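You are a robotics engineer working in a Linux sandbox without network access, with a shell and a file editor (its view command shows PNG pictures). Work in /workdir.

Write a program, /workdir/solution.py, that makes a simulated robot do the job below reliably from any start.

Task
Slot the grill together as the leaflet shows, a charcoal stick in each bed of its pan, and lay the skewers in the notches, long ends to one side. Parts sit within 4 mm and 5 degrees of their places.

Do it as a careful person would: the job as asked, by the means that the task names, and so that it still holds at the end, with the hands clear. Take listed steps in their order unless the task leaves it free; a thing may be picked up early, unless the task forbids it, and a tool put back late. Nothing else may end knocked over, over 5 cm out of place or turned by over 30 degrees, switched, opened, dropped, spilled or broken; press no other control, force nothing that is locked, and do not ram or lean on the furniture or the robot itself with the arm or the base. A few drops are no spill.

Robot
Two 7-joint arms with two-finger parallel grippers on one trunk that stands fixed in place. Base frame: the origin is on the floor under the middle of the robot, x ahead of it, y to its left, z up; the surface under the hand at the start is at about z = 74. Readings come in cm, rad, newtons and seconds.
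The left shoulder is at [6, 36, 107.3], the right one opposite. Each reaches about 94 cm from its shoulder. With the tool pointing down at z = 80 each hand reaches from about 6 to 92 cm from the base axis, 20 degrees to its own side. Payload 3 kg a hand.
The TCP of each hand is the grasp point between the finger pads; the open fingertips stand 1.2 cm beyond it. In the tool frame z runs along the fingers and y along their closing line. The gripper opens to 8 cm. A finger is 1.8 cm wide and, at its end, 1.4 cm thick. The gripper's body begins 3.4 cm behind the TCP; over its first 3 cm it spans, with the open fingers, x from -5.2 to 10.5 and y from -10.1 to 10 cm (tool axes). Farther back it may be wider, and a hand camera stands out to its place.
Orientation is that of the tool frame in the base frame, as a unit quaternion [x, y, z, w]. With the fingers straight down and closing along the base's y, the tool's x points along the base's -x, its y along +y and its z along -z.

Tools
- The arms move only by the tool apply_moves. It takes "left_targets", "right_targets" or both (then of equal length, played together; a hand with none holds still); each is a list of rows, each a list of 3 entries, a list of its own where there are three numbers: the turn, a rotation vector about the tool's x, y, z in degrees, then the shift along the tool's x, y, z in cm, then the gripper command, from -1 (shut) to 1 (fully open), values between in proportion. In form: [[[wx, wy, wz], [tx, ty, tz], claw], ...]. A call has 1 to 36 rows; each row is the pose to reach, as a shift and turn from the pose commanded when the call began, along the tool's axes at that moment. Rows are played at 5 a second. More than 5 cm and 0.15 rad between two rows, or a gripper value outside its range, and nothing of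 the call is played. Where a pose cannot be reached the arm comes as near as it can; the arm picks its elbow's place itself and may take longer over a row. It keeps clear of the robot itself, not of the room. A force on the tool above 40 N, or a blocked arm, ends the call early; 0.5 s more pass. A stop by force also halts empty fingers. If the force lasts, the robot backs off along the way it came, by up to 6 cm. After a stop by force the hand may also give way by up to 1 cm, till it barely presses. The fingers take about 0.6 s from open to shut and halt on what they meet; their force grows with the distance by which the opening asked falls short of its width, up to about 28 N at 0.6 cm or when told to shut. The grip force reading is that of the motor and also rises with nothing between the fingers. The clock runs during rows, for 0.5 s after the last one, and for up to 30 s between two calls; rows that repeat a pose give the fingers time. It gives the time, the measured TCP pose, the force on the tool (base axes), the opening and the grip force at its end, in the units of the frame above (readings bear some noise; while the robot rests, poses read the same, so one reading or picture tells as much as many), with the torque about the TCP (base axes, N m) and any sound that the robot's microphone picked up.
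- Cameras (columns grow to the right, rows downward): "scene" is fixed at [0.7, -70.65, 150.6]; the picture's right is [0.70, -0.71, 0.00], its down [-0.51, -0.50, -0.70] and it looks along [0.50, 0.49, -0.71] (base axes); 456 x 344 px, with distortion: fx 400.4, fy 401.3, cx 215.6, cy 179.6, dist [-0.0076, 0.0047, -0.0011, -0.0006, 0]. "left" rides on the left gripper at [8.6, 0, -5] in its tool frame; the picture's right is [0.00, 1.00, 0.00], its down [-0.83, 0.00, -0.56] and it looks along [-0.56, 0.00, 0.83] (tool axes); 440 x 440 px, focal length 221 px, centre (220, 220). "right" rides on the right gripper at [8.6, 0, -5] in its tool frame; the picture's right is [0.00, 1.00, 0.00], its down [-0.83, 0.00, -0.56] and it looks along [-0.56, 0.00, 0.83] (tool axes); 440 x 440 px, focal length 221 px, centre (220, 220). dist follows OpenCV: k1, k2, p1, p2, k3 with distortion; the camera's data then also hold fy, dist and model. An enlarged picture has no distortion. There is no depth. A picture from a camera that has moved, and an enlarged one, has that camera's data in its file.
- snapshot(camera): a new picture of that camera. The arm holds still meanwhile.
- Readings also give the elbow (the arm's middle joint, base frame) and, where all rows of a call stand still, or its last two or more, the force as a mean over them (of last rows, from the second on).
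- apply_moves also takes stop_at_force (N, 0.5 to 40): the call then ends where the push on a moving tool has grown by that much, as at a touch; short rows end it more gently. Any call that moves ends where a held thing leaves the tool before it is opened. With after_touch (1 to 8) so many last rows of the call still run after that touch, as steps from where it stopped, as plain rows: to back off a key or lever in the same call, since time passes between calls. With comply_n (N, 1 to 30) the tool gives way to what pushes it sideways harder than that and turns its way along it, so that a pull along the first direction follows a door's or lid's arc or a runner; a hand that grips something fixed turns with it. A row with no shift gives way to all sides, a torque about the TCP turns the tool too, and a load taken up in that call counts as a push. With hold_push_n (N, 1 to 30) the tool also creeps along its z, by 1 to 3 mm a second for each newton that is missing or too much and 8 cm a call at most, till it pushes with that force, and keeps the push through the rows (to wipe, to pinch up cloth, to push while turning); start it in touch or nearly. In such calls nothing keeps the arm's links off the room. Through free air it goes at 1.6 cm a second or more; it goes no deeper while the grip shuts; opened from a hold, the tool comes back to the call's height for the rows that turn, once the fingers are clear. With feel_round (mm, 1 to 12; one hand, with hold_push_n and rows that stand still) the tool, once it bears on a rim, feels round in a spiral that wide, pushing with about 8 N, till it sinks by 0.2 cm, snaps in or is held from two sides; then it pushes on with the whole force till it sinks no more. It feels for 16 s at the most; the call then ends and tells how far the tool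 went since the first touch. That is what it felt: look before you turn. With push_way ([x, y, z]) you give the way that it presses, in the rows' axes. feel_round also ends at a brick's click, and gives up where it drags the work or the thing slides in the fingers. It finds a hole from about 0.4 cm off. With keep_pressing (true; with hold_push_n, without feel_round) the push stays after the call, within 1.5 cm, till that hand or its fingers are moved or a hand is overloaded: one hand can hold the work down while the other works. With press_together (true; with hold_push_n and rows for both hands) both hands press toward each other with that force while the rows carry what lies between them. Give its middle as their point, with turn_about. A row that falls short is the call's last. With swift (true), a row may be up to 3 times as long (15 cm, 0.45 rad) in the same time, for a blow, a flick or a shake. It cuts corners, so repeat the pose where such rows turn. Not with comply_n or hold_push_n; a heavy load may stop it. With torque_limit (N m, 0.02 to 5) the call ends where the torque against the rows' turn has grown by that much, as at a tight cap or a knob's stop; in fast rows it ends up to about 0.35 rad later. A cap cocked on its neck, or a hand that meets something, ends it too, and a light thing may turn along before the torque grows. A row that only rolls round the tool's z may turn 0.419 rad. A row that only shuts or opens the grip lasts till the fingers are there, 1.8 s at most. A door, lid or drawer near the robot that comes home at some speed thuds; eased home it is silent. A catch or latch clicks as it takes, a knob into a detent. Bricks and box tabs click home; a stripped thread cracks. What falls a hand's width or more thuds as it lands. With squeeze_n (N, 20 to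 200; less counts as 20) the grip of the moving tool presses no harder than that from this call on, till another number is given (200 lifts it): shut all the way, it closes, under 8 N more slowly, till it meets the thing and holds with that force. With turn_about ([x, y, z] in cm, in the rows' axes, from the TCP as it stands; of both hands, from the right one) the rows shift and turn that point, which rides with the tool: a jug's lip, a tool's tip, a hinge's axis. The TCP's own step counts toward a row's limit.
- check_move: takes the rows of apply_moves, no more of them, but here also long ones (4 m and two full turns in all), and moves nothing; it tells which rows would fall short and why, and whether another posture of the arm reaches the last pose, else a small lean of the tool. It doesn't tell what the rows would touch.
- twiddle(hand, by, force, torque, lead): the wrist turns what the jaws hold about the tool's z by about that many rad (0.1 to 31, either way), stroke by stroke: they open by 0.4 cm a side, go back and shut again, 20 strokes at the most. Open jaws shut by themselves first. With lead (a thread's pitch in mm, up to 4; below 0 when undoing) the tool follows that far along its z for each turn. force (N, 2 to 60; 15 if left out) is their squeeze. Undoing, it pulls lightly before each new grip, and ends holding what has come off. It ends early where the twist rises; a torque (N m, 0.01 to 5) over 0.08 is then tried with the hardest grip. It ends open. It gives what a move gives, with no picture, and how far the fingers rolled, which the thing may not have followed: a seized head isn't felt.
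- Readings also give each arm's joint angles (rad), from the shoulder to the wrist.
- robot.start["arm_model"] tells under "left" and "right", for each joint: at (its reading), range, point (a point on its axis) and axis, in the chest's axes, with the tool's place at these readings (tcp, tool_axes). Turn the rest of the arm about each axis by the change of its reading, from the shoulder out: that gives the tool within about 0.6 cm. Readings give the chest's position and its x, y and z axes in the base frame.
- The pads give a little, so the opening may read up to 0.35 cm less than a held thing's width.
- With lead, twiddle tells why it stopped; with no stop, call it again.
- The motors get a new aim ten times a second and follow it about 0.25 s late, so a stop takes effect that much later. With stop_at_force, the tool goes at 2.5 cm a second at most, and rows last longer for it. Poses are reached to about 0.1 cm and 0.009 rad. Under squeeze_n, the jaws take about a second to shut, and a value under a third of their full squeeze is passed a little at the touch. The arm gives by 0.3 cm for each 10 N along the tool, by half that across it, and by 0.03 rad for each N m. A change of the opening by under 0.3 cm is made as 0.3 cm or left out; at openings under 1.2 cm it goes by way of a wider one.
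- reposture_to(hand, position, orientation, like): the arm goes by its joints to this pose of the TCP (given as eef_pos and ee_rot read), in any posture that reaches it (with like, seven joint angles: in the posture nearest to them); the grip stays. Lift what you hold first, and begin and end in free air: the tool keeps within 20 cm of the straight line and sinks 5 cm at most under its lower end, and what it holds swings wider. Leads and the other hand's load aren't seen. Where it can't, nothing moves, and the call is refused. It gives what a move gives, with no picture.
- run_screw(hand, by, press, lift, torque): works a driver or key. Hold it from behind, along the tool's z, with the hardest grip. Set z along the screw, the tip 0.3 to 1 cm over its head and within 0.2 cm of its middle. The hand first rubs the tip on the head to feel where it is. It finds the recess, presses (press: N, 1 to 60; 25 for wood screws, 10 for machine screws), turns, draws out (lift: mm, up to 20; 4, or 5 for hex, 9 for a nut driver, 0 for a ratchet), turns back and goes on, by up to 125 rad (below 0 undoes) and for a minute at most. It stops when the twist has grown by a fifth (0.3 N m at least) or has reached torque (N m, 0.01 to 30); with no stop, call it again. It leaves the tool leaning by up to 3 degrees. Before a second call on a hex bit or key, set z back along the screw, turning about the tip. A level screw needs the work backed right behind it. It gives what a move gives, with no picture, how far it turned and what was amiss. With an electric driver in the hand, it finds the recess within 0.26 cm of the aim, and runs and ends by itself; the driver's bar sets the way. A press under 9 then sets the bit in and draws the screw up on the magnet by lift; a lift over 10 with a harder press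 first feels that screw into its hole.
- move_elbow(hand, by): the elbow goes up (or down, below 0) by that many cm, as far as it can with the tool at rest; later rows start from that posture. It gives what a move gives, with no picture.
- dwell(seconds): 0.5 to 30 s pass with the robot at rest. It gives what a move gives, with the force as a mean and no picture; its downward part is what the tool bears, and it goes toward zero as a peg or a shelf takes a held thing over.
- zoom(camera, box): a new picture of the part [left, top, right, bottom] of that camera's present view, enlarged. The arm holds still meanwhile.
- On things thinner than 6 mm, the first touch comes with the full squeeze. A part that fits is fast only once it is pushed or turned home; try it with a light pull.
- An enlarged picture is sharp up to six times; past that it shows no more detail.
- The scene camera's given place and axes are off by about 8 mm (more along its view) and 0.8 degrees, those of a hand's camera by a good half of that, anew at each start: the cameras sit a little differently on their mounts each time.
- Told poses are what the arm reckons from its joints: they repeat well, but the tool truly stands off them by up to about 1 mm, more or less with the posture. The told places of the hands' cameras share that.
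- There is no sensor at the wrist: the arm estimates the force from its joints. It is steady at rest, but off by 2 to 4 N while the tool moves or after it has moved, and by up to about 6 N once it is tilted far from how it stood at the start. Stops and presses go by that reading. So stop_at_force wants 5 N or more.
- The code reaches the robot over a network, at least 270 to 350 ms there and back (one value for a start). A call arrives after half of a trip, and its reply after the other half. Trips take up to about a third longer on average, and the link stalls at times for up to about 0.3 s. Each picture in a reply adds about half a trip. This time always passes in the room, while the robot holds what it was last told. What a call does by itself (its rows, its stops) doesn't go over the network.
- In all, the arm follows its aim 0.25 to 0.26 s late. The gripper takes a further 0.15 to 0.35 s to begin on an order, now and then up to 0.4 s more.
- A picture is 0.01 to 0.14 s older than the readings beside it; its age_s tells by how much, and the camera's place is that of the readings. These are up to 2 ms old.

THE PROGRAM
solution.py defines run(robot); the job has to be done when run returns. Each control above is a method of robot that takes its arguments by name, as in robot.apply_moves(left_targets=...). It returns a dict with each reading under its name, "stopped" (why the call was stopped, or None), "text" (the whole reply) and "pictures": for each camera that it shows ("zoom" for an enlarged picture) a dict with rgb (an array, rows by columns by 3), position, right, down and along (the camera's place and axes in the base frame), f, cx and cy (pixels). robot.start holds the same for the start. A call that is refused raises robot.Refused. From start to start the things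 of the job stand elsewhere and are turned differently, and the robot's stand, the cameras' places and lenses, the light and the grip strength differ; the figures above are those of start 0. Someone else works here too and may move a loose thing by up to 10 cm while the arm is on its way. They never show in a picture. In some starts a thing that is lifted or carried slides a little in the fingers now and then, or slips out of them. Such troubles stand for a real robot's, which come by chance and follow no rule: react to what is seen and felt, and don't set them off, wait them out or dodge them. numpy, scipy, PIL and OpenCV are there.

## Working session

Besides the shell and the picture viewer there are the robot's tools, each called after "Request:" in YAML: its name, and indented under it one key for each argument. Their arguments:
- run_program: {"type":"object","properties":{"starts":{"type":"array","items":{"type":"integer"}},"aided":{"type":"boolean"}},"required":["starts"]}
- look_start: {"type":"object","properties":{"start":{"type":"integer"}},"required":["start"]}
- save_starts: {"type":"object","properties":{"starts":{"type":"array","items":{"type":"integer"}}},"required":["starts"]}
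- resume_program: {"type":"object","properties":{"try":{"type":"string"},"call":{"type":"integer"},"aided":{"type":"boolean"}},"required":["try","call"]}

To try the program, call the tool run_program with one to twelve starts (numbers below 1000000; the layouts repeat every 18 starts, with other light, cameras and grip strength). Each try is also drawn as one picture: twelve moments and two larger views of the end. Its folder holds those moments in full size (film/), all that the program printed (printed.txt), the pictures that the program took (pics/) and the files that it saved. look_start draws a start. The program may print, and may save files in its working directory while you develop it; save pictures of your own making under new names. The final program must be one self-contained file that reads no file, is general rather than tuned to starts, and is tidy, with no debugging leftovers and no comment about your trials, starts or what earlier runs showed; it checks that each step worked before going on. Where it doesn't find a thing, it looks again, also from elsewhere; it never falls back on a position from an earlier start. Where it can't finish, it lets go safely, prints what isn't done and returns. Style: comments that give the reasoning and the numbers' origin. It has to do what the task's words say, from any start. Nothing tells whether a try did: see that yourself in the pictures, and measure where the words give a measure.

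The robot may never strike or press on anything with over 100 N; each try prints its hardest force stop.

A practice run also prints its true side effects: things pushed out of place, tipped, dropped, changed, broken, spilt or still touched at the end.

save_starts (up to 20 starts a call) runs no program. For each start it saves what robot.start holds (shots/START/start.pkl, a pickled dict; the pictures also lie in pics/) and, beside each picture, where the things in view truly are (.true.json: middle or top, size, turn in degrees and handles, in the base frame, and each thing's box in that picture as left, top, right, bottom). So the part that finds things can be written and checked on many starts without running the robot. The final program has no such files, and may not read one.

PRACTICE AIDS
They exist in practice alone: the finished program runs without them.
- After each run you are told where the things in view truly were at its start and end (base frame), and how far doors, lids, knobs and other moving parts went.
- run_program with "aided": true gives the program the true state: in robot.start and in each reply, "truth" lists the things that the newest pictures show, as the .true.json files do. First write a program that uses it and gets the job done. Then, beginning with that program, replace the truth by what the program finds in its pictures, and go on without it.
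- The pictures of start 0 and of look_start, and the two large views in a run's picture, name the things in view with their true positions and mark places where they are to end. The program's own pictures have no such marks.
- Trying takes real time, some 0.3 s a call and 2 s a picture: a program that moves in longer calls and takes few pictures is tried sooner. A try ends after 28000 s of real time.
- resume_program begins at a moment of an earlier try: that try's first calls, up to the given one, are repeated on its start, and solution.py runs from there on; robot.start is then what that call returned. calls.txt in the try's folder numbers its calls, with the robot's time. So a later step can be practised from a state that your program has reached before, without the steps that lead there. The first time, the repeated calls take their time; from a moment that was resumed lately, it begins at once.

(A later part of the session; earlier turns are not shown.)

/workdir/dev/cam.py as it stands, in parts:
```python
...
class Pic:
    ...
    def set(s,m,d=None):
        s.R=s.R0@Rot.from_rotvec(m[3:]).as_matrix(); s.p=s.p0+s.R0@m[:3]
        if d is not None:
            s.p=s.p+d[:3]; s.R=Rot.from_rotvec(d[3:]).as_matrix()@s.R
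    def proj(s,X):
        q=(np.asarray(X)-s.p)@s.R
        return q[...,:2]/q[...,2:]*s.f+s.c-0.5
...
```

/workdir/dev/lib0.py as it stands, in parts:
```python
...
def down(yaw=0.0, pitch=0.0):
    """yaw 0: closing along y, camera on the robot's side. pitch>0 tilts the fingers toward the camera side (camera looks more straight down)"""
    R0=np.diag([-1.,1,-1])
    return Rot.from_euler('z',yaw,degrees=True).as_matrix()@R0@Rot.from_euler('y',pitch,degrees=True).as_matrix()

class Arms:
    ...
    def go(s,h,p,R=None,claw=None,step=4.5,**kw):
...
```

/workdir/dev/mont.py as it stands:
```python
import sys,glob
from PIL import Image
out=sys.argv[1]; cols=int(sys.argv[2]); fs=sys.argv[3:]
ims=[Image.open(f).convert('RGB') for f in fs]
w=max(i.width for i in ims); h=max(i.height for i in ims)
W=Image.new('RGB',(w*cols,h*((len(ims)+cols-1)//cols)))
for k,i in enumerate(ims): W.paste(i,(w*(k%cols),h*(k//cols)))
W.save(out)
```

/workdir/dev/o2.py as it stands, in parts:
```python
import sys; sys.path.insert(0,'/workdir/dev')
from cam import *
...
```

View /workdir/pics/a.png

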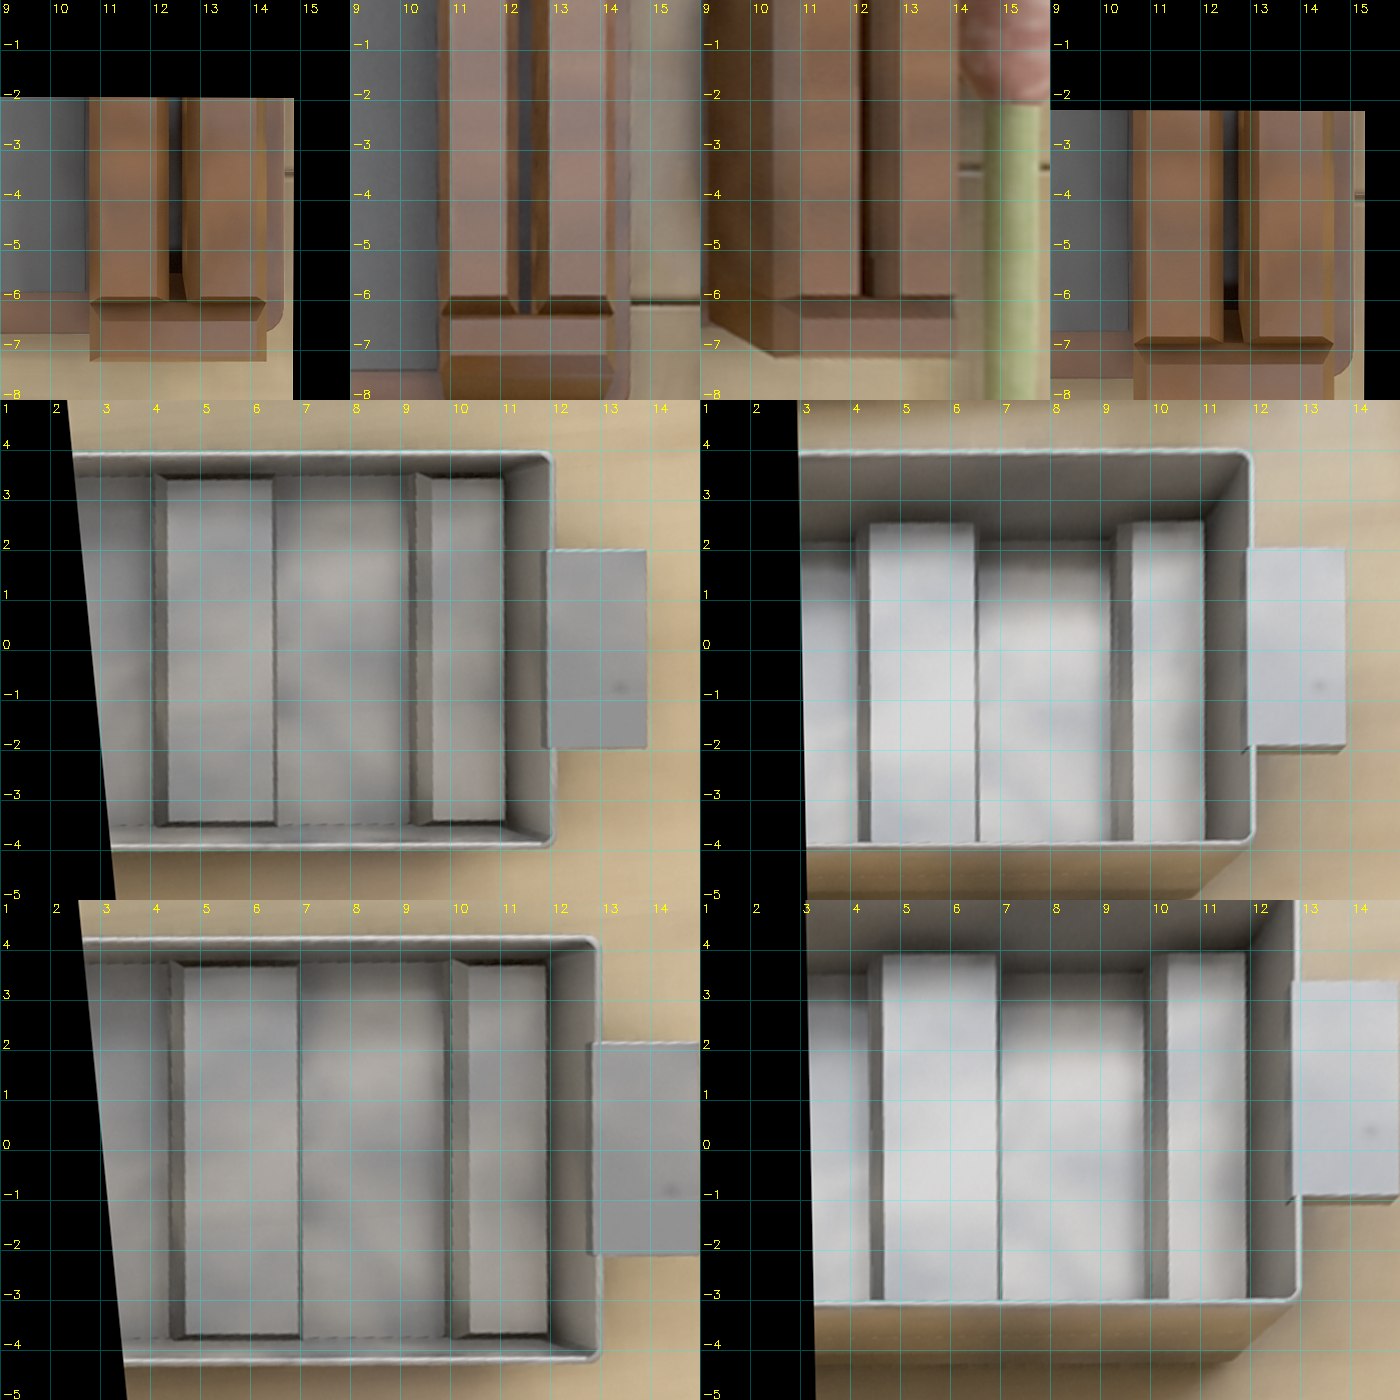

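View /workdir/pics/b.png

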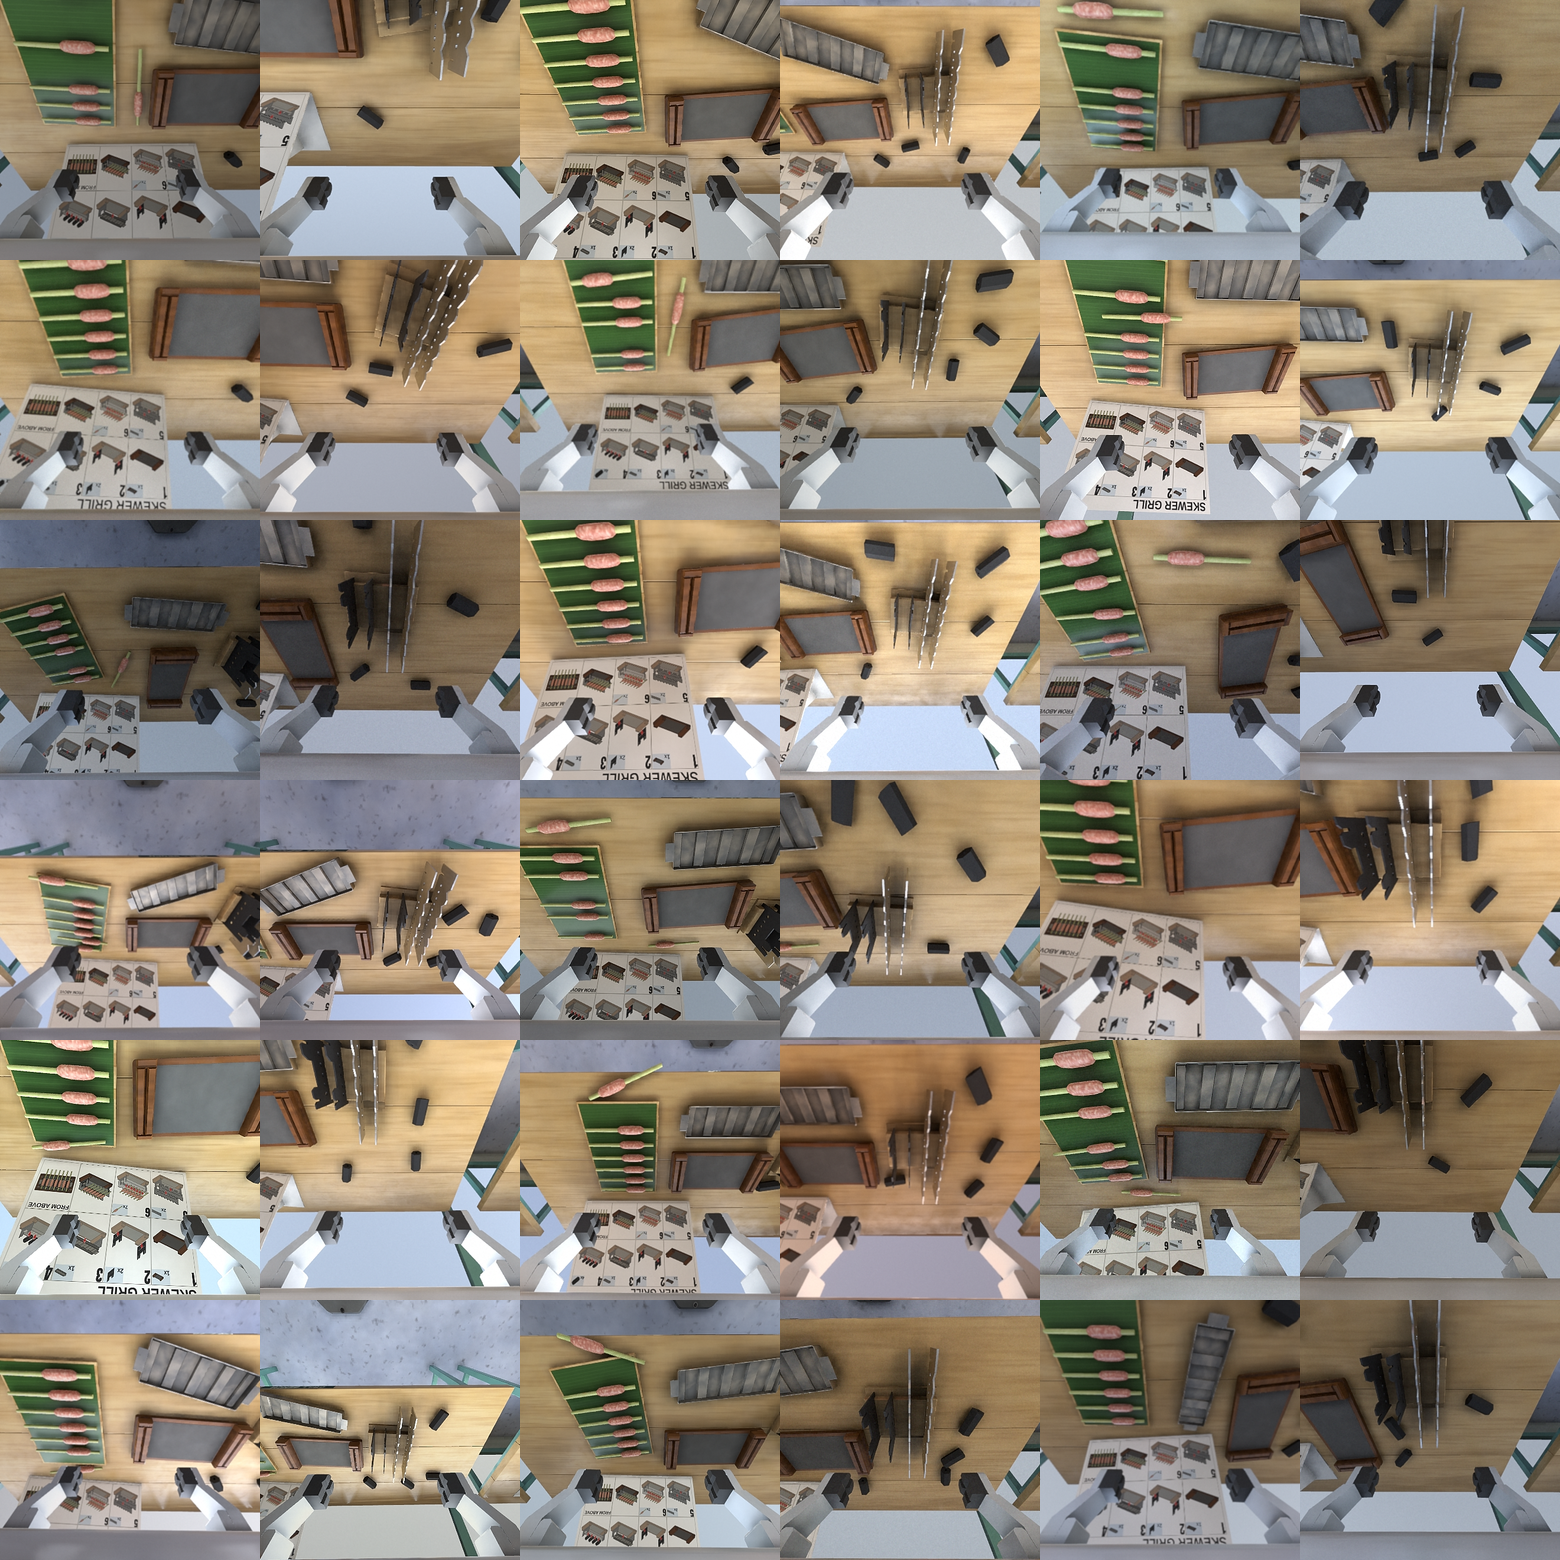

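```bash
cd /workdir; cat dev/lib0.py > solution.py; cat >> solution.py <<'E'
CAM=np.array([8.6,0,-5.]); ALONG=np.array([-0.5621,0,0.8271])
def look(A,h,target,dist,yaw,pitch,boxes):
    R=down(yaw,pitch)
    p=np.array(target)-R@ALONG*dist-R@CAM
    A.go(h,p,R)
    A.r.dwell(seconds=0.5)
    for b in boxes: A.r.zoom(camera=h,box=b)
def B(n,cx=220,cy=220): return [cx-n/2,cy-n/2,cx+n/2,cy+n/2]
def run(robot):
    A=Arms(robot)
    c=[t for t in robot.start['truth'] if t['name']=='grill base'][0]['centre']
    park={'left':[45,48,105],'right':[45,-48,105]}
    for h in park: A.go(h,park[h],down(0))
    for h,s in (('left',1),('right',-1)):
        A.go(h,[50,50*s,92],down(0,34))
        robot.snapshot(camera=h)
        for b in ([0,260,180,440],[260,260,440,440],[75,275,165,365],[275,275,365,365]): robot.zoom(camera=h,box=b)
        A.go(h,[50,50*s,92],down(0,34),claw=-0.25); robot.dwell(seconds=1)
        robot.zoom(camera=h,box=[130,260,310,440])
        A.go(h,[50,50*s,92],down(0,34),claw=-1); robot.dwell(seconds=1)
        robot.zoom(camera=h,box=[130,260,310,440])
        A.go(h,[50,30*s,100],down(0),claw=1)
        for yaw,pitch,d,n in ((0,34,30,270),(0,0,30,270),(70,0,32,250),(70,30,32,250),(0,15,40,210),(-80,0,32,250),(-80,30,32,250),(-150,15,32,250),(-80,10,40,210)):
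            look(A,h,c,d,yaw,pitch,[B(n)])
        A.go(h,park[h],down(0))
    # the left hand's shape, seen by the right camera
    for yaw in (0,-90,-180):
        A.go('left',[50,12,100],down(yaw),claw=0 if yaw else 1)
        look(A,'right',[50,12,103],34,90,-50,[B(220),B(110,220,190)])
E
```

```text
(no output)
```

Request:
run_program:
  starts: [4,12]
  aided: true

```text
start 4: the program ran to its end; ended at 147 s after 99 calls; force stops 0; side effects: none; picture: runs/005_start4/film.png
truly, at the start (base frame, cm): grill base middle [54.9, -3.5, 76.0], turned -83.0 degrees; grill end plate middle [48.1, 21.1, 79.8], turned -96.0 degrees; notched side plate middle [48.9, 29.0, 78.6], turned -6.0 degrees; grill end plate middle [47.6, 17.1, 79.8], turned -96.0 degrees; notched side plate middle [48.5, 25.1, 78.6], turned -6.0 degrees; charcoal pan middle [39.4, -5.8, 75.2], turned -90.0 degrees; charcoal stick middle [60.4, 36.6, 75.5], turned -90.0 degrees; charcoal stick middle [38.3, 42.0, 75.5], turned -173.0 degrees; charcoal stick middle [49.9, 44.1, 75.5], turned 149.0 degrees; charcoal stick middle [70.2, 2.4, 75.5], turned -130.0 degrees; pork skewer middle [30.7, -25.2, 75.1], turned 178.0 degrees; pork skewer middle [41.0, -39.6, 76.1], turned -174.0 degrees; pork skewer middle [45.7, -39.6, 76.1], turned 2.0 degrees; pork skewer middle [50.0, -39.4, 76.1], turned 2.0 degrees; pork skewer middle [50.0, -23.9, 75.1], turned 83.0 degrees; pork skewer middle [58.6, -39.1, 76.1], turned 2.0 degrees
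truly, at the end (base frame, cm): grill base middle [54.9, -3.5, 76.0], turned -83.0 degrees; grill end plate middle [48.1, 21.1, 79.8], turned -96.0 degrees; notched side plate middle [48.9, 29.0, 78.6], turned -6.0 degrees; grill end plate middle [47.6, 17.1, 79.8], turned -96.0 degrees; notched side plate middle [48.5, 25.1, 78.6], turned -6.0 degrees; charcoal pan middle [39.4, -5.8, 75.2], turned -90.0 degrees; charcoal stick middle [60.4, 36.6, 75.5], turned -90.0 degrees; charcoal stick middle [38.3, 42.0, 75.5], turned -173.0 degrees; charcoal stick middle [49.9, 44.1, 75.5], turned 149.0 degrees; charcoal stick middle [70.2, 2.4, 75.5], turned -130.0 degrees; pork skewer middle [30.7, -25.2, 75.1], turned 178.0 degrees; pork skewer middle [41.0, -39.6, 76.1], turned -174.0 degrees; pork skewer middle [45.7, -39.6, 76.1], turned 2.0 degrees; pork skewer middle [50.0, -39.4, 76.1], turned 2.0 degrees; pork skewer middle [50.0, -23.9, 75.1], turned 83.0 degrees; pork skewer middle [58.6, -39.1, 76.1], turned 2.0 degrees
.27  5.74 97.47] err [-0.1  -0.    0.02] 0.41 None F [0.8, -1.3, 0.5] open 7.96 t 43.3 []
go left [55.35 -6.06 99.28] err [ 0.07 -0.05 -0.08] 0.3 None F [0.9, 1.8, 0.8] open 7.96 t 47.0 []
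go left [57.94 -1.74 99.17] err [-0.03 -0.03  0.03] 0.39 None F [0.6, 1.1, 0.6] open 7.96 t 51.7 []
go left [ 53.37   5.16 106.07] err [0.03 0.06 0.02] 0.21 None F [0.8, -0.6, 0.4] open 7.96 t 56.4 []
go left [ 45  48 105] err [ 0.12 -0.06  0.06] 0.36 None F [0.6, 0.3, 1.3] open 7.96 t 62.2 []
go right [ 50 -50  92] err [-0.05  0.06  0.05] 0.12 None F [1.5, 2.4, 1.3] open 8.0 t 64.1 []
go right [ 50 -50  92] err [ 0.04 -0.09 -0.04] 0.18 None F [2.0, 2.7, 0.8] open 3.04 t 69.2 []
go right [ 50 -50  92] err [-0.04 -0.12 -0.04] 0.18 None F [1.8, 2.3, 0.6] open 0.0 t 73.2 []
go right [ 50 -30 100] err [-0.12  0.08 -0.04] 0.4 None F [0.0, 0.1, -0.7] open 7.96 t 77.8 []
go right [59.13 -3.5  97.05] err [-0.09 -0.01  0.03] 0.18 None F [1.0, -0.1, 0.1] open 7.96 t 80.2 []
go right [46.64 -3.5  95.81] err [-0.01  0.02  0.07] 0.11 None F [0.7, 0.8, -1.0] open 7.96 t 84.2 []
go right [ 51.69 -12.32  97.47] err [ 0.06 -0.01 -0.05] 0.12 None F [1.6, 2.1, -0.2] open 7.96 t 89.1 []
go right [55.79 -1.05 99.28] err [-0.01 -0.03  0.05] 0.16 None F [-0.4, 0.8, 0.4] open 7.96 t 92.8 []
go right [ 48.76  -3.5  106.72] err [ 0.03 -0.02 -0.08] 0.24 None F [2.0, 0.8, -0.7] open 7.96 t 97.5 []
go right [53.27  5.74 97.47] err [ 0.03 -0.08  0.04] 0.16 None F [0.5, -0.6, -0.3] open 7.96 t 102.6 []
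go right [55.35 -6.06 99.28] err [-0.03  0.22  0.05] 0.42 None F [2.7, 1.4, -0.6] open 7.96 t 106.2 []
go right [57.94 -1.74 99.17] err [-0.63 -1.08 -0.02] 17.24 None F [0.7, 0.9, 0.6] open 7.96 t 111.8 []
go right [ 53.37   5.16 106.07] err [-0.06 -0.04 -0.01] 0.37 None F [1.3, -0.5, -0.2] open 7.96 t 116.3 []
go right [ 45 -48 105] err [-0.11  0.07  0.24] 0.43 None F [0.7, 0.1, -1.2] open 7.96 t 122.3 []
go left [ 50  12 100] err [ 0.15  0.22 -0.02] 0.16 None F [1.0, 0.1, 0.6] open 7.96 t 125.8 []
go right [ 50.   -12.47 109.81] err [-0.12 -0.02 -0.2 ] 0.16 None F [2.5, -1.6, -0.7] open 7.96 t 130.0 []
go left [ 50  12 100] err [ 0.05 -0.15  0.  ] 0.23 None F [-0.5, 1.1, 1.4] open 3.98 t 136.5 []
go right [ 50.   -12.47 109.81] err [ 0.01 -0.03  0.02] 0.21 None F [2.3, -1.1, -1.6] open 7.96 t 137.6 []
go left [ 50  12 100] err [-0.02  0.06 -0.04] 0.26 None F [0.2, 0.5, -0.3] open 3.98 t 143.4 []
go right [ 50.   -12.47 109.81] err [ 0.   -0.03  0.01] 0.21 None F [2.4, -1.3, -1.6] open 7.96 t 144.4 []

start 12: the program ran to its end; ended at 139 s after 99 calls; force stops 0; side effects: none; picture: runs/005_start12/film.png
truly, at the start (base frame, cm): grill base middle [55.5, 2.5, 76.0], turned -88.0 degrees; grill end plate middle [44.6, 30.2, 79.8], turned -93.0 degrees; notched side plate middle [45.0, 38.2, 78.6], turned -3.0 degrees; grill end plate middle [44.4, 26.2, 79.8], turned -93.0 degrees; notched side plate middle [44.8, 34.2, 78.6], turned -3.0 degrees; charcoal pan middle [39.9, 6.8, 75.2], turned -87.0 degrees; charcoal stick middle [36.1, 47.6, 75.5], turned -116.0 degrees; charcoal stick middle [73.7, 25.5, 75.5], turned 76.0 degrees; charcoal stick middle [52.8, 49.8, 75.5], turned 85.0 degrees; charcoal stick middle [68.7, 50.4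, 75.5], turned 95.0 degrees; pork skewer middle [30.3, -29.7, 75.1], turned 4.0 degrees; pork skewer middle [41.9, -26.1, 76.1], turned -3.0 degrees; pork skewer middle [46.2, -26.3, 76.1], turned -3.0 degrees; pork skewer middle [50.5, -26.5, 76.1], turned -3.0 degrees; pork skewer middle [54.8, -26.8, 76.1], turned -3.0 degrees; pork skewer middle [59.1, -27.0, 76.1], turned -3.0 degrees
truly, at the end (base frame, cm): grill base middle [55.5, 2.5, 76.0], turned -88.0 degrees; grill end plate middle [44.6, 30.2, 79.8], turned -93.0 degrees; notched side plate middle [45.0, 38.2, 78.6], turned -3.0 degrees; grill end plate middle [44.4, 26.2, 79.8], turned -93.0 degrees; notched side plate middle [44.8, 34.2, 78.6], turned -3.0 degrees; charcoal pan middle [39.9, 6.8, 75.2], turned -87.0 degrees; charcoal stick middle [36.1, 47.6, 75.5], turned -116.0 degrees; charcoal stick middle [73.7, 25.5, 75.5], turned 76.0 degrees; charcoal stick middle [52.8, 49.8, 75.5], turned 85.0 degrees; charcoal stick middle [68.7, 50.4, 75.5], turned 95.0 degrees; pork skewer middle [41.9, -26.1, 76.1], turned -3.0 degrees; pork skewer middle [46.2, -26.3, 76.1], turned -3.0 degrees; pork skewer middle [50.5, -26.5, 76.1], turned -3.0 degrees; pork skewer middle [54.8, -26.8, 76.1], turned -3.0 degrees; pork skewer middle [59.1, -27.0, 76.1], turned -3.0 degrees; pork skewer middle [65.4, -28.5, 76.1], turned -175.0 degrees
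8 -0.04 -0.06] 0.41 None F [-1.2, -3.5, 0.6] open 7.99 t 42.0 []
go left [ 5.595e+01 -6.000e-02  9.928e+01] err [0.08 0.13 0.06] 0.6 None F [-0.8, -0.6, -1.5] open 7.99 t 45.5 []
go left [58.54  4.26 99.17] err [ 0.02 -0.13 -0.06] 0.32 None F [-1.7, -4.8, 0.8] open 7.99 t 50.2 []
go left [ 53.97  11.16 106.07] err [ 0.01 -0.01  0.  ] 0.41 None F [-0.7, -2.3, -1.5] open 7.99 t 54.6 []
go left [ 45  48 105] err [0.25 0.15 0.14] 0.28 None F [-2.5, -2.3, -0.4] open 7.99 t 59.4 []
go right [ 50 -50  92] err [-0.02 -0.05 -0.03] 0.16 None F [-0.4, 0.2, 3.5] open 7.99 t 61.2 []
go right [ 50 -50  92] err [0.02 0.   0.03] 0.24 None F [0.5, -0.7, 2.2] open 2.97 t 65.7 []
go right [ 50 -50  92] err [0.03 0.01 0.03] 0.24 None F [0.6, -0.9, 2.1] open 0.0 t 69.7 []
go right [ 50 -30 100] err [ 0.05  0.08 -0.1 ] 0.74 None F [-2.1, -1.5, -0.8] open 7.99 t 74.0 []
go right [59.73  2.5  97.05] err [-0.16  0.08  0.25] 0.27 None F [0.8, 0.1, 2.4] open 7.99 t 76.5 []
go right [47.24  2.5  95.81] err [ 0.03 -0.09 -0.12] 0.41 None F [-0.1, 0.8, 0.8] open 7.99 t 80.2 []
go right [52.29 -6.32 97.47] err [ 0.09  0.07 -0.02] 0.48 None F [-1.2, 0.5, 0.4] open 7.99 t 84.7 []
go right [56.39  4.95 99.28] err [-0.01 -0.06  0.04] 0.46 None F [-2.5, -2.0, 1.2] open 7.99 t 88.3 []
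go right [ 49.36   2.5  106.72] err [ 0.01  0.02 -0.05] 0.54 None F [0.6, 1.3, 0.5] open 7.99 t 92.8 []
go right [53.87 11.74 97.47] err [-0.07  0.15  0.07] 0.29 None F [-0.9, 0.8, 1.2] open 7.99 t 98.0 []
go right [ 5.595e+01 -6.000e-02  9.928e+01] err [0.06 0.05 0.11] 0.5 None F [-0.3, 0.8, 0.6] open 7.99 t 101.5 []
go right [58.54  4.26 99.17] err [-0.78 -1.56 -0.06] 23.27 None F [-0.4, 0.5, 0.4] open 7.99 t 106.8 []
go right [ 53.97  11.16 106.07] err [-0.    0.09  0.02] 0.26 None F [-0.8, -1.5, 0.7] open 7.99 t 111.6 []
go right [ 45 -48 105] err [-0.1   0.02 -0.11] 0.54 None F [-1.5, 0.9, 0.6] open 7.99 t 117.2 []
go left [ 50  12 100] err [ 0.09 -0.09 -0.11] 0.28 None F [-1.0, -0.9, -1.1] open 7.99 t 119.9 []
go right [ 50.   -12.47 109.81] err [ 0.08 -0.01 -0.02] 0.33 None F [0.7, -0.1, 2.1] open 7.99 t 123.4 []
go left [ 50  12 100] err [ 0.06  0.02 -0.07] 0.23 None F [-2.2, -1.3, 0.8] open 4.0 t 129.1 []
go right [ 50.   -12.47 109.81] err [-0.02  0.01 -0.05] 0.28 None F [1.4, -0.1, 1.5] open 7.99 t 130.2 []
go left [ 50  12 100] err [0.01 0.03 0.06] 0.36 None F [-1.7, -3.5, 0.7] open 4.0 t 135.8 []
go right [ 50.   -12.47 109.81] err [-0.02 -0.03 -0.06] 0.59 None F [1.1, 1.5, 1.7] open 7.99 t 136.9 []
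```

```bash
cd /workdir; r=runs/005_start4; ls $r/pics/*.png | xargs -n1 basename | tr '\n' ' '; F=($(ls $r/pics/*.png | tail -n +4)); python3 dev/mont.py pics/a.png 3 ${F[@]:0:3} ${F[@]:3:1} ${F[@]:5:2};  python3 dev/mont.py pics/b.png 3 ${F[@]:32:1} ${F[@]:34:1} ${F[@]:36:1} ${F[@]:33:1} ${F[@]:35:1} ${F[@]:37:1}; python3 -c "
from PIL import Image; import numpy as np
a=np.array(Image.open('pics/a.png'));Image.fromarray((255*(a/255.)**.6).astype('uint8')).save('pics/a.png')"
```

```text
000_left.png 000_right.png 000_scene.png 005_left.png 006_zoom.png 007_zoom.png 008_zoom.png 009_zoom.png 013_zoom.png 016_zoom.png 021_zoom.png 025_zoom.png 029_zoom.png 032_zoom.png 036_zoom.png 040_zoom.png 043_zoom.png 047_zoom.png 051_zoom.png 055_right.png 056_zoom.png 057_zoom.png 058_zoom.png 059_zoom.png 063_zoom.png 067_zoom.png 072_zoom.png 076_zoom.png 079_zoom.png 083_zoom.png 087_zoom.png 091_zoom.png 094_zoom.png 098_zoom.png 101_zoom.png 108_zoom.png 109_zoom.png 114_zoom.png 115_zoom.png 120_zoom.png 121_zoom.png 
```

View /workdir/pics/a.png

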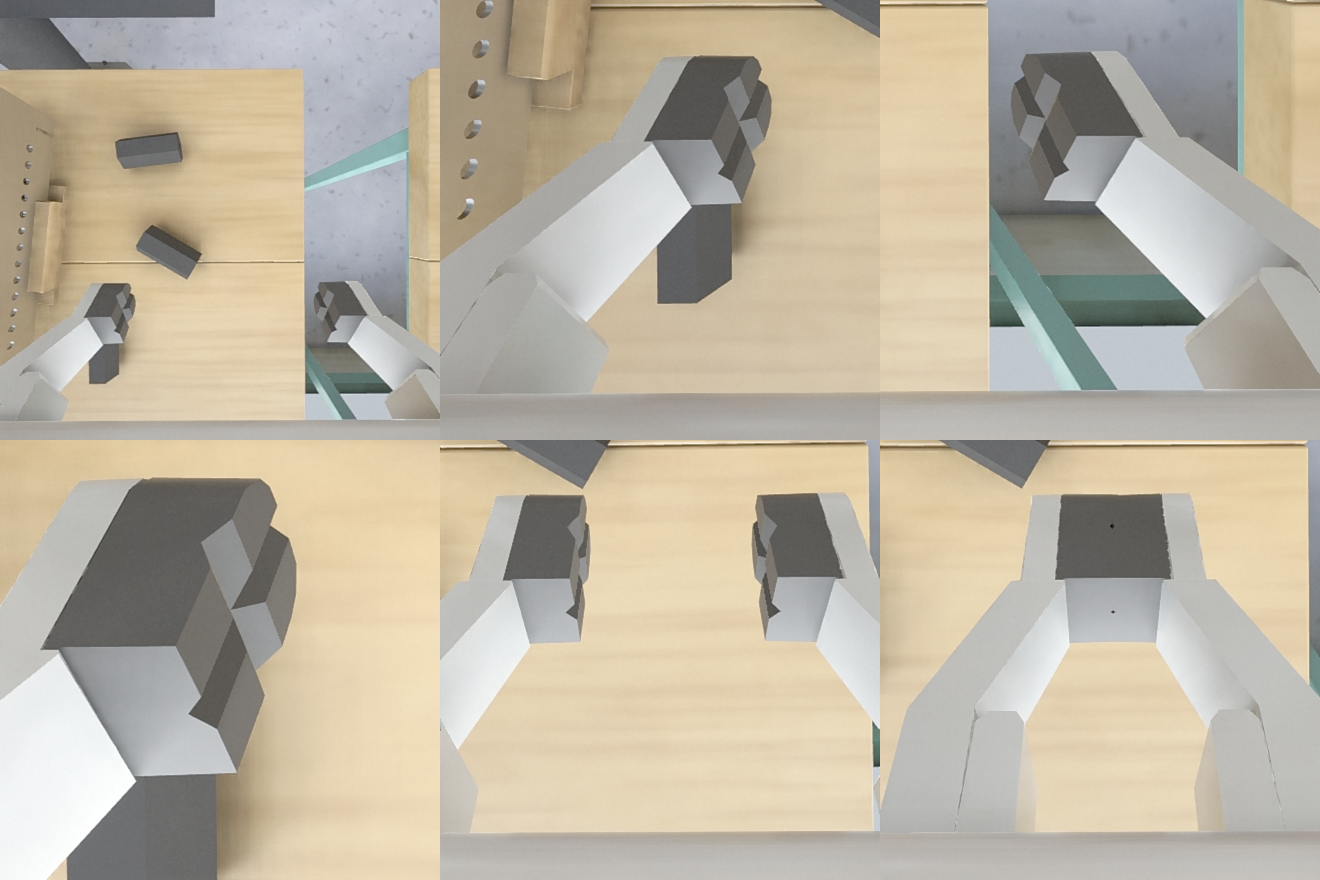

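View /workdir/pics/b.png

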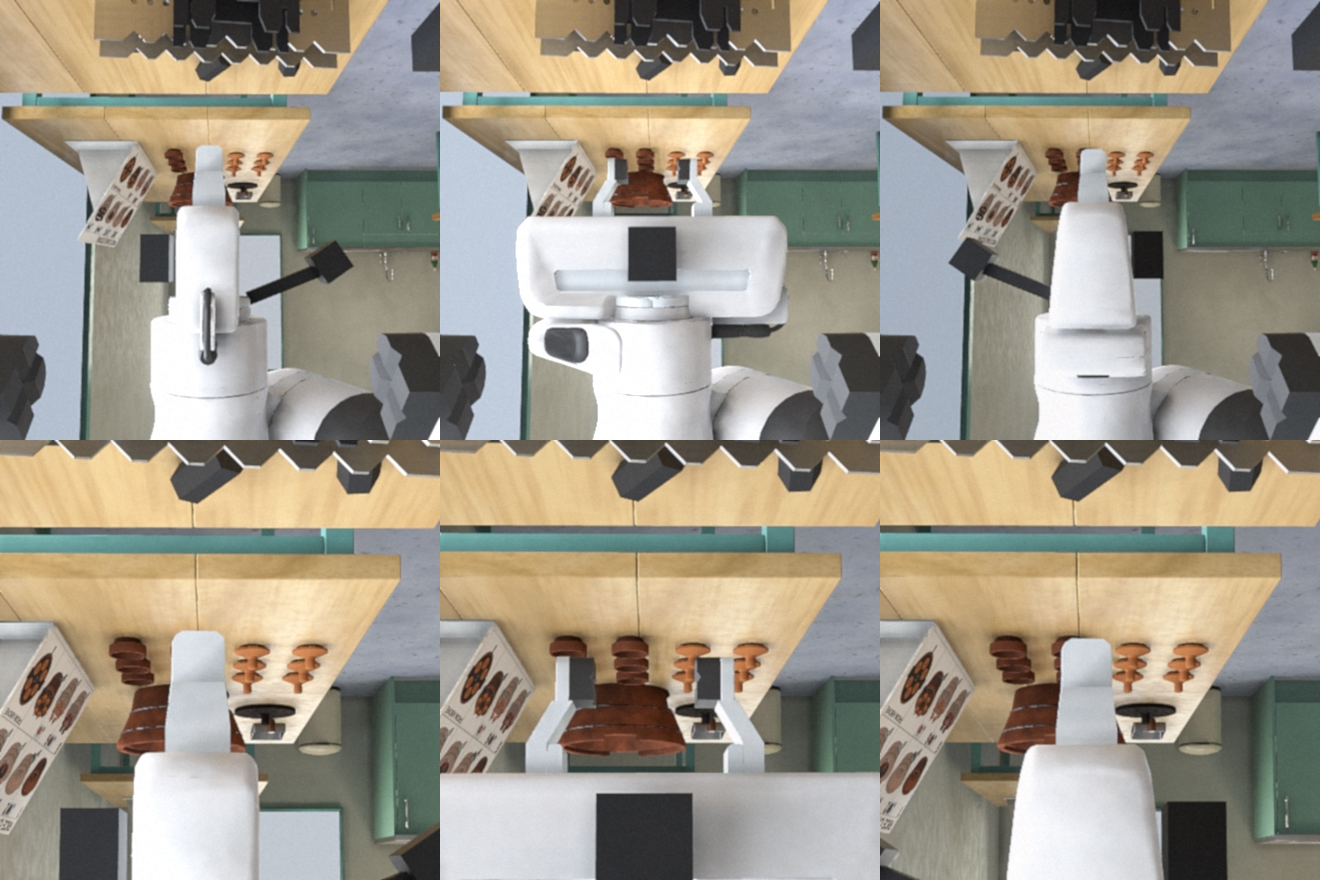

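```bash
cd /workdir; cat > dev/edg.py <<'E'
import sys; sys.path.insert(0,'/workdir/dev')
from cam import *
from scipy.spatial import ConvexHull
from scipy.ndimage import gaussian_filter1d
def Rz(d): return Rot.from_euler('z',d,degrees=True).as_matrix()
def box(x,y,z): return np.array([(a,b,c) for a in x for b in y for c in z],float)
def planes(v):
    e=ConvexHull(v).equations; return np.unique(e.round(5),axis=0)
def hidden(X,cam,solids,eps=.03):
    d=cam-X; h=np.zeros(len(X),bool)
    for e in solids:
        a=X@e[:,:3].T+e[:,3]+eps; b=d@e[:,:3].T
        with np.errstate(all='ignore'): t=-a/b
        lo=np.where(b<0,t,0).max(1); hi=np.where(b>0,t,1).min(1)
        h|=np.maximum(lo,0)<np.minimum(hi,1)
    return h
def sample(edges,counts):
    X=[];T=[]
    for (a,b),n in zip(edges,counts):
        a=np.array(a,float);b=np.array(b,float); t=(np.arange(n)+.5)/n
        X.append(a+t[:,None]*(b-a)); T.append(np.tile((b-a)/np.linalg.norm(b-a),(n,1)))
    return np.vstack(X),np.vstack(T)
def search(P,X,T,reach,sig=.8,minw=2.0):
    uv=P.proj(X); t=P.proj(X+T*.01)-uv; t/=np.linalg.norm(t,axis=1,keepdims=True); n=np.c_[-t[:,1],t[:,0]]
    s=np.arange(-reach-3,reach+3.01,.5); k=np.arange(-3,4)
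    q=(uv[:,None,None]+s[None,:,None,None]*n[:,None,None]+k[None,None,:,None]*t[:,None,None]).astype(np.float32)
    if not hasattr(P,'g'): P.g=(np.sqrt(P.rgb/255.)*255).astype(np.float32)
    v=cv2.remap(P.g,q[...,0].reshape(len(X),-1),q[...,1].reshape(len(X),-1),cv2.INTER_LINEAR).reshape(len(X),len(s),len(k),3).mean(2)
    g=np.linalg.norm(gaussian_filter1d(v,sig*2,axis=1,order=1),axis=2)*2
    pk=(g[:,1:-1]>=g[:,:-2])&(g[:,1:-1]>g[:,2:])&(abs(s[1:-1])<=reach)
    sc=np.where(pk,np.sqrt(g[:,1:-1])*np.exp(-.5*(s[1:-1]/(reach*.6))**2),0); j=sc.argmax(1)+1; r=np.arange(len(X))
    a,b,c=g[r,j-1],g[r,j],g[r,j+1]; off=s[j]+.5*.5*(a-c)/np.minimum(a-2*b+c,-1e-6)
    H,W=P.rgb.shape[:2]
    ok=(sc.max(1)>0)&(b>minw)&(uv>reach+4).all(1)&(uv[:,0]<W-reach-5)&(uv[:,1]<H-reach-5)
    return uv+off[:,None]*n,n,ok
def draw(P,X,tg=None,ok=None,k=2,gamma=.7):
    im=cv2.resize((255*(P.rgb/255.)**gamma).astype(np.uint8),None,fx=k,fy=k,interpolation=cv2.INTER_CUBIC)
    for u in P.proj(X): cv2.circle(im,tuple(int(round(((a+.5)*k-.5)*8)) for a in u),8,(0,255,0),-1,cv2.LINE_AA,3)
    return im
E
cat > dev/fitbase.py <<'E'
import sys; sys.path.insert(0,'/workdir/dev')
from edg import *
import pickle
D=dict(hb=1.5,sx=10.62,sy=6.65,by=7.5,zr=3.8,r1=10.92,r2=11.97,r3=12.92,r4=14.0,yr=5.95,zb=4.0,b1=10.9,b2=14.0,y1=6.3,y2=7.1,s1=12.26,s2=12.64,zs=3.3)
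names=list(D)
def model(d):
    E=[]
    for s in (1,-1):
        E+=[((-9.5,s*d['sy'],d['hb']),(9.5,s*d['sy'],d['hb'])),((-9.5,s*d['by'],d['hb']),(9.5,s*d['by'],d['hb'])),((s*d['sx'],-6,d['hb']),(s*d['sx'],6,d['hb']))]
        for k in ('r1','r2','r3','r4'): E.append(((s*d[k],-5.5,d['zr']),(s*d[k],5.5,d['zr'])))
        for t in (1,-1):
            for k in ('y1','y2'): E.append(((s*11.2,t*d[k],d['zb']),(s*13.8,t*d[k],d['zb'])))
            E+=[((s*11.1,t*d['yr'],d['zr']),(s*11.8,t*d['yr'],d['zr'])),((s*13.1,t*d['yr'],d['zr']),(s*13.8,t*d['yr'],d['zr']))]
    return E
CN=[max(2,int(np.linalg.norm(np.subtract(a,b))/.4)) for a,b in model(D)]
SOL=[planes(box([-15,15],[-7.5,7.5],[0,1.3]))]+[planes(box([s*10.8,s*14.1],[-7.1,7.1],[1,3.6])) for s in (1,-1)]
sets=[]
for run,pose in (('runs/005_start4',[54.9,-3.5,-83]),('runs/005_start12',[55.5,2.5,-88])):
    fs=sorted(glob.glob(run+'/pics/*.png'))[3:]
    for h,sl in (('left',slice(7,16)),('right',slice(23,32))):
        sets.append(dict(run=run,h=h,P=[Pic(f) for f in fs[sl]],k=len(sets)//2))
poses=np.array([[54.9,-3.5,-83],[55.5,2.5,-88]]); 
def world(X,p): return X@Rz(p[2]).T+[p[0],p[1],74]
x=np.r_[poses.ravel(),np.zeros(24),[D[k] for k in names]]; x0=x.copy()
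def setup(x):
    d=dict(zip(names,x[30:])); X,T=sample(model(d),CN)
    for i,S in enumerate(sets):
        for P in S['P']: P.set(x[6+6*i:12+6*i])
    return X,T
for it,(reach,free) in enumerate([(16,0),(14,0),(10,0),(8,0),(6,0),(4,0),(4,1),(3,1),(2.5,1),(2,1),(2,1)]):
    X,T=setup(x); obs=[]
    for S in sets:
        p=x[3*S['k']:3*S['k']+3]
        for P in S['P']:
            cam=(P.p-[p[0],p[1],74])@Rz(p[2]); vis=~hidden(X,cam,SOL)
            if reach>5: vis&=abs(X[:,0])<10.7
            tg,n,ok=search(P,world(X,p),T@Rz(p[2]).T,reach); ok&=vis
            obs.append((S['k'],P,ok,tg[ok],n[ok]))
    nf=len(x) if free else 30
    def f(y):
        xx=np.r_[y,x[nf:]]; X,_=setup(xx)
        W=[world(X,xx[3*k:3*k+3]) for k in (0,1)]
        return np.concatenate([((P.proj(W[k][ok])-tg)*n).sum(1) for k,P,ok,tg,n in obs]+[(xx[30:]-x0[30:])*3])
    s=least_squares(f,x[:nf],loss='cauchy',f_scale=max(.6,reach/5),x_scale='jac',max_nfev=12); x[:nf]=s.x
    print(reach,len(s.fun),np.median(abs(s.fun)).round(3))
print(x[:6].round(2)); print({k:float(round(v,2)) for k,v in zip(names,x[30:])})
X,T=setup(x)
for i,S in enumerate(sets):
    m=x[6+6*i:12+6*i]; print(S['run'],S['h'],m[:3].round(3),np.degrees(m[3:]).round(3)); np.save(f"{S['run']}/mount_{S['h']}.npy",m)
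ims=[draw(P,world(X,x[:3]),k=1.5) for P in (sets[0]['P'][0],sets[0]['P'][2],sets[1]['P'][1],sets[1]['P'][5])]
Image.fromarray(np.vstack([np.hstack(ims[:2]),np.hstack(ims[2:])])).save('pics/a.png')
E
time python3 dev/fitbase.py
```

```text
16 8586 0.927
14 8586 0.681
10 8585 0.575
8 8582 0.56
6 8566 0.532
4 17320 0.947
4 17576 0.427
3 17825 0.355
2.5 17470 0.347
2 17043 0.332
2 17041 0.329
[ 54.97  -3.46 -83.12  55.6    2.56 -87.98]
{'hb': 1.64, 'sx': 10.54, 'sy': 6.51, 'by': 7.4, 'zr': 3.98, 'r1': 10.94, 'r2': 12.11, 'r3': 12.93, 'r4': 14.07, 'yr': 5.88, 'zb': 3.97, 'b1': 10.9, 'b2': 14.0, 'y1': 6.33, 'y2': 7.06, 's1': 12.26, 's2': 12.64, 'zs': 3.3}
runs/005_start4 left [-0.098  0.469  0.379] [ 0.007 -0.253  0.487]
runs/005_start4 right [-0.937 -0.737  0.703] [-1.901  1.733 -0.118]
runs/005_start12 left [-0.233 -0.021 -0.189] [-0.423  0.209  0.4  ]
runs/005_start12 right [-0.101 -0.25  -0.118] [ 0.269  0.309 -0.301]
real	0m21.550s
user	0m34.515s
sys	0m0.682s
```

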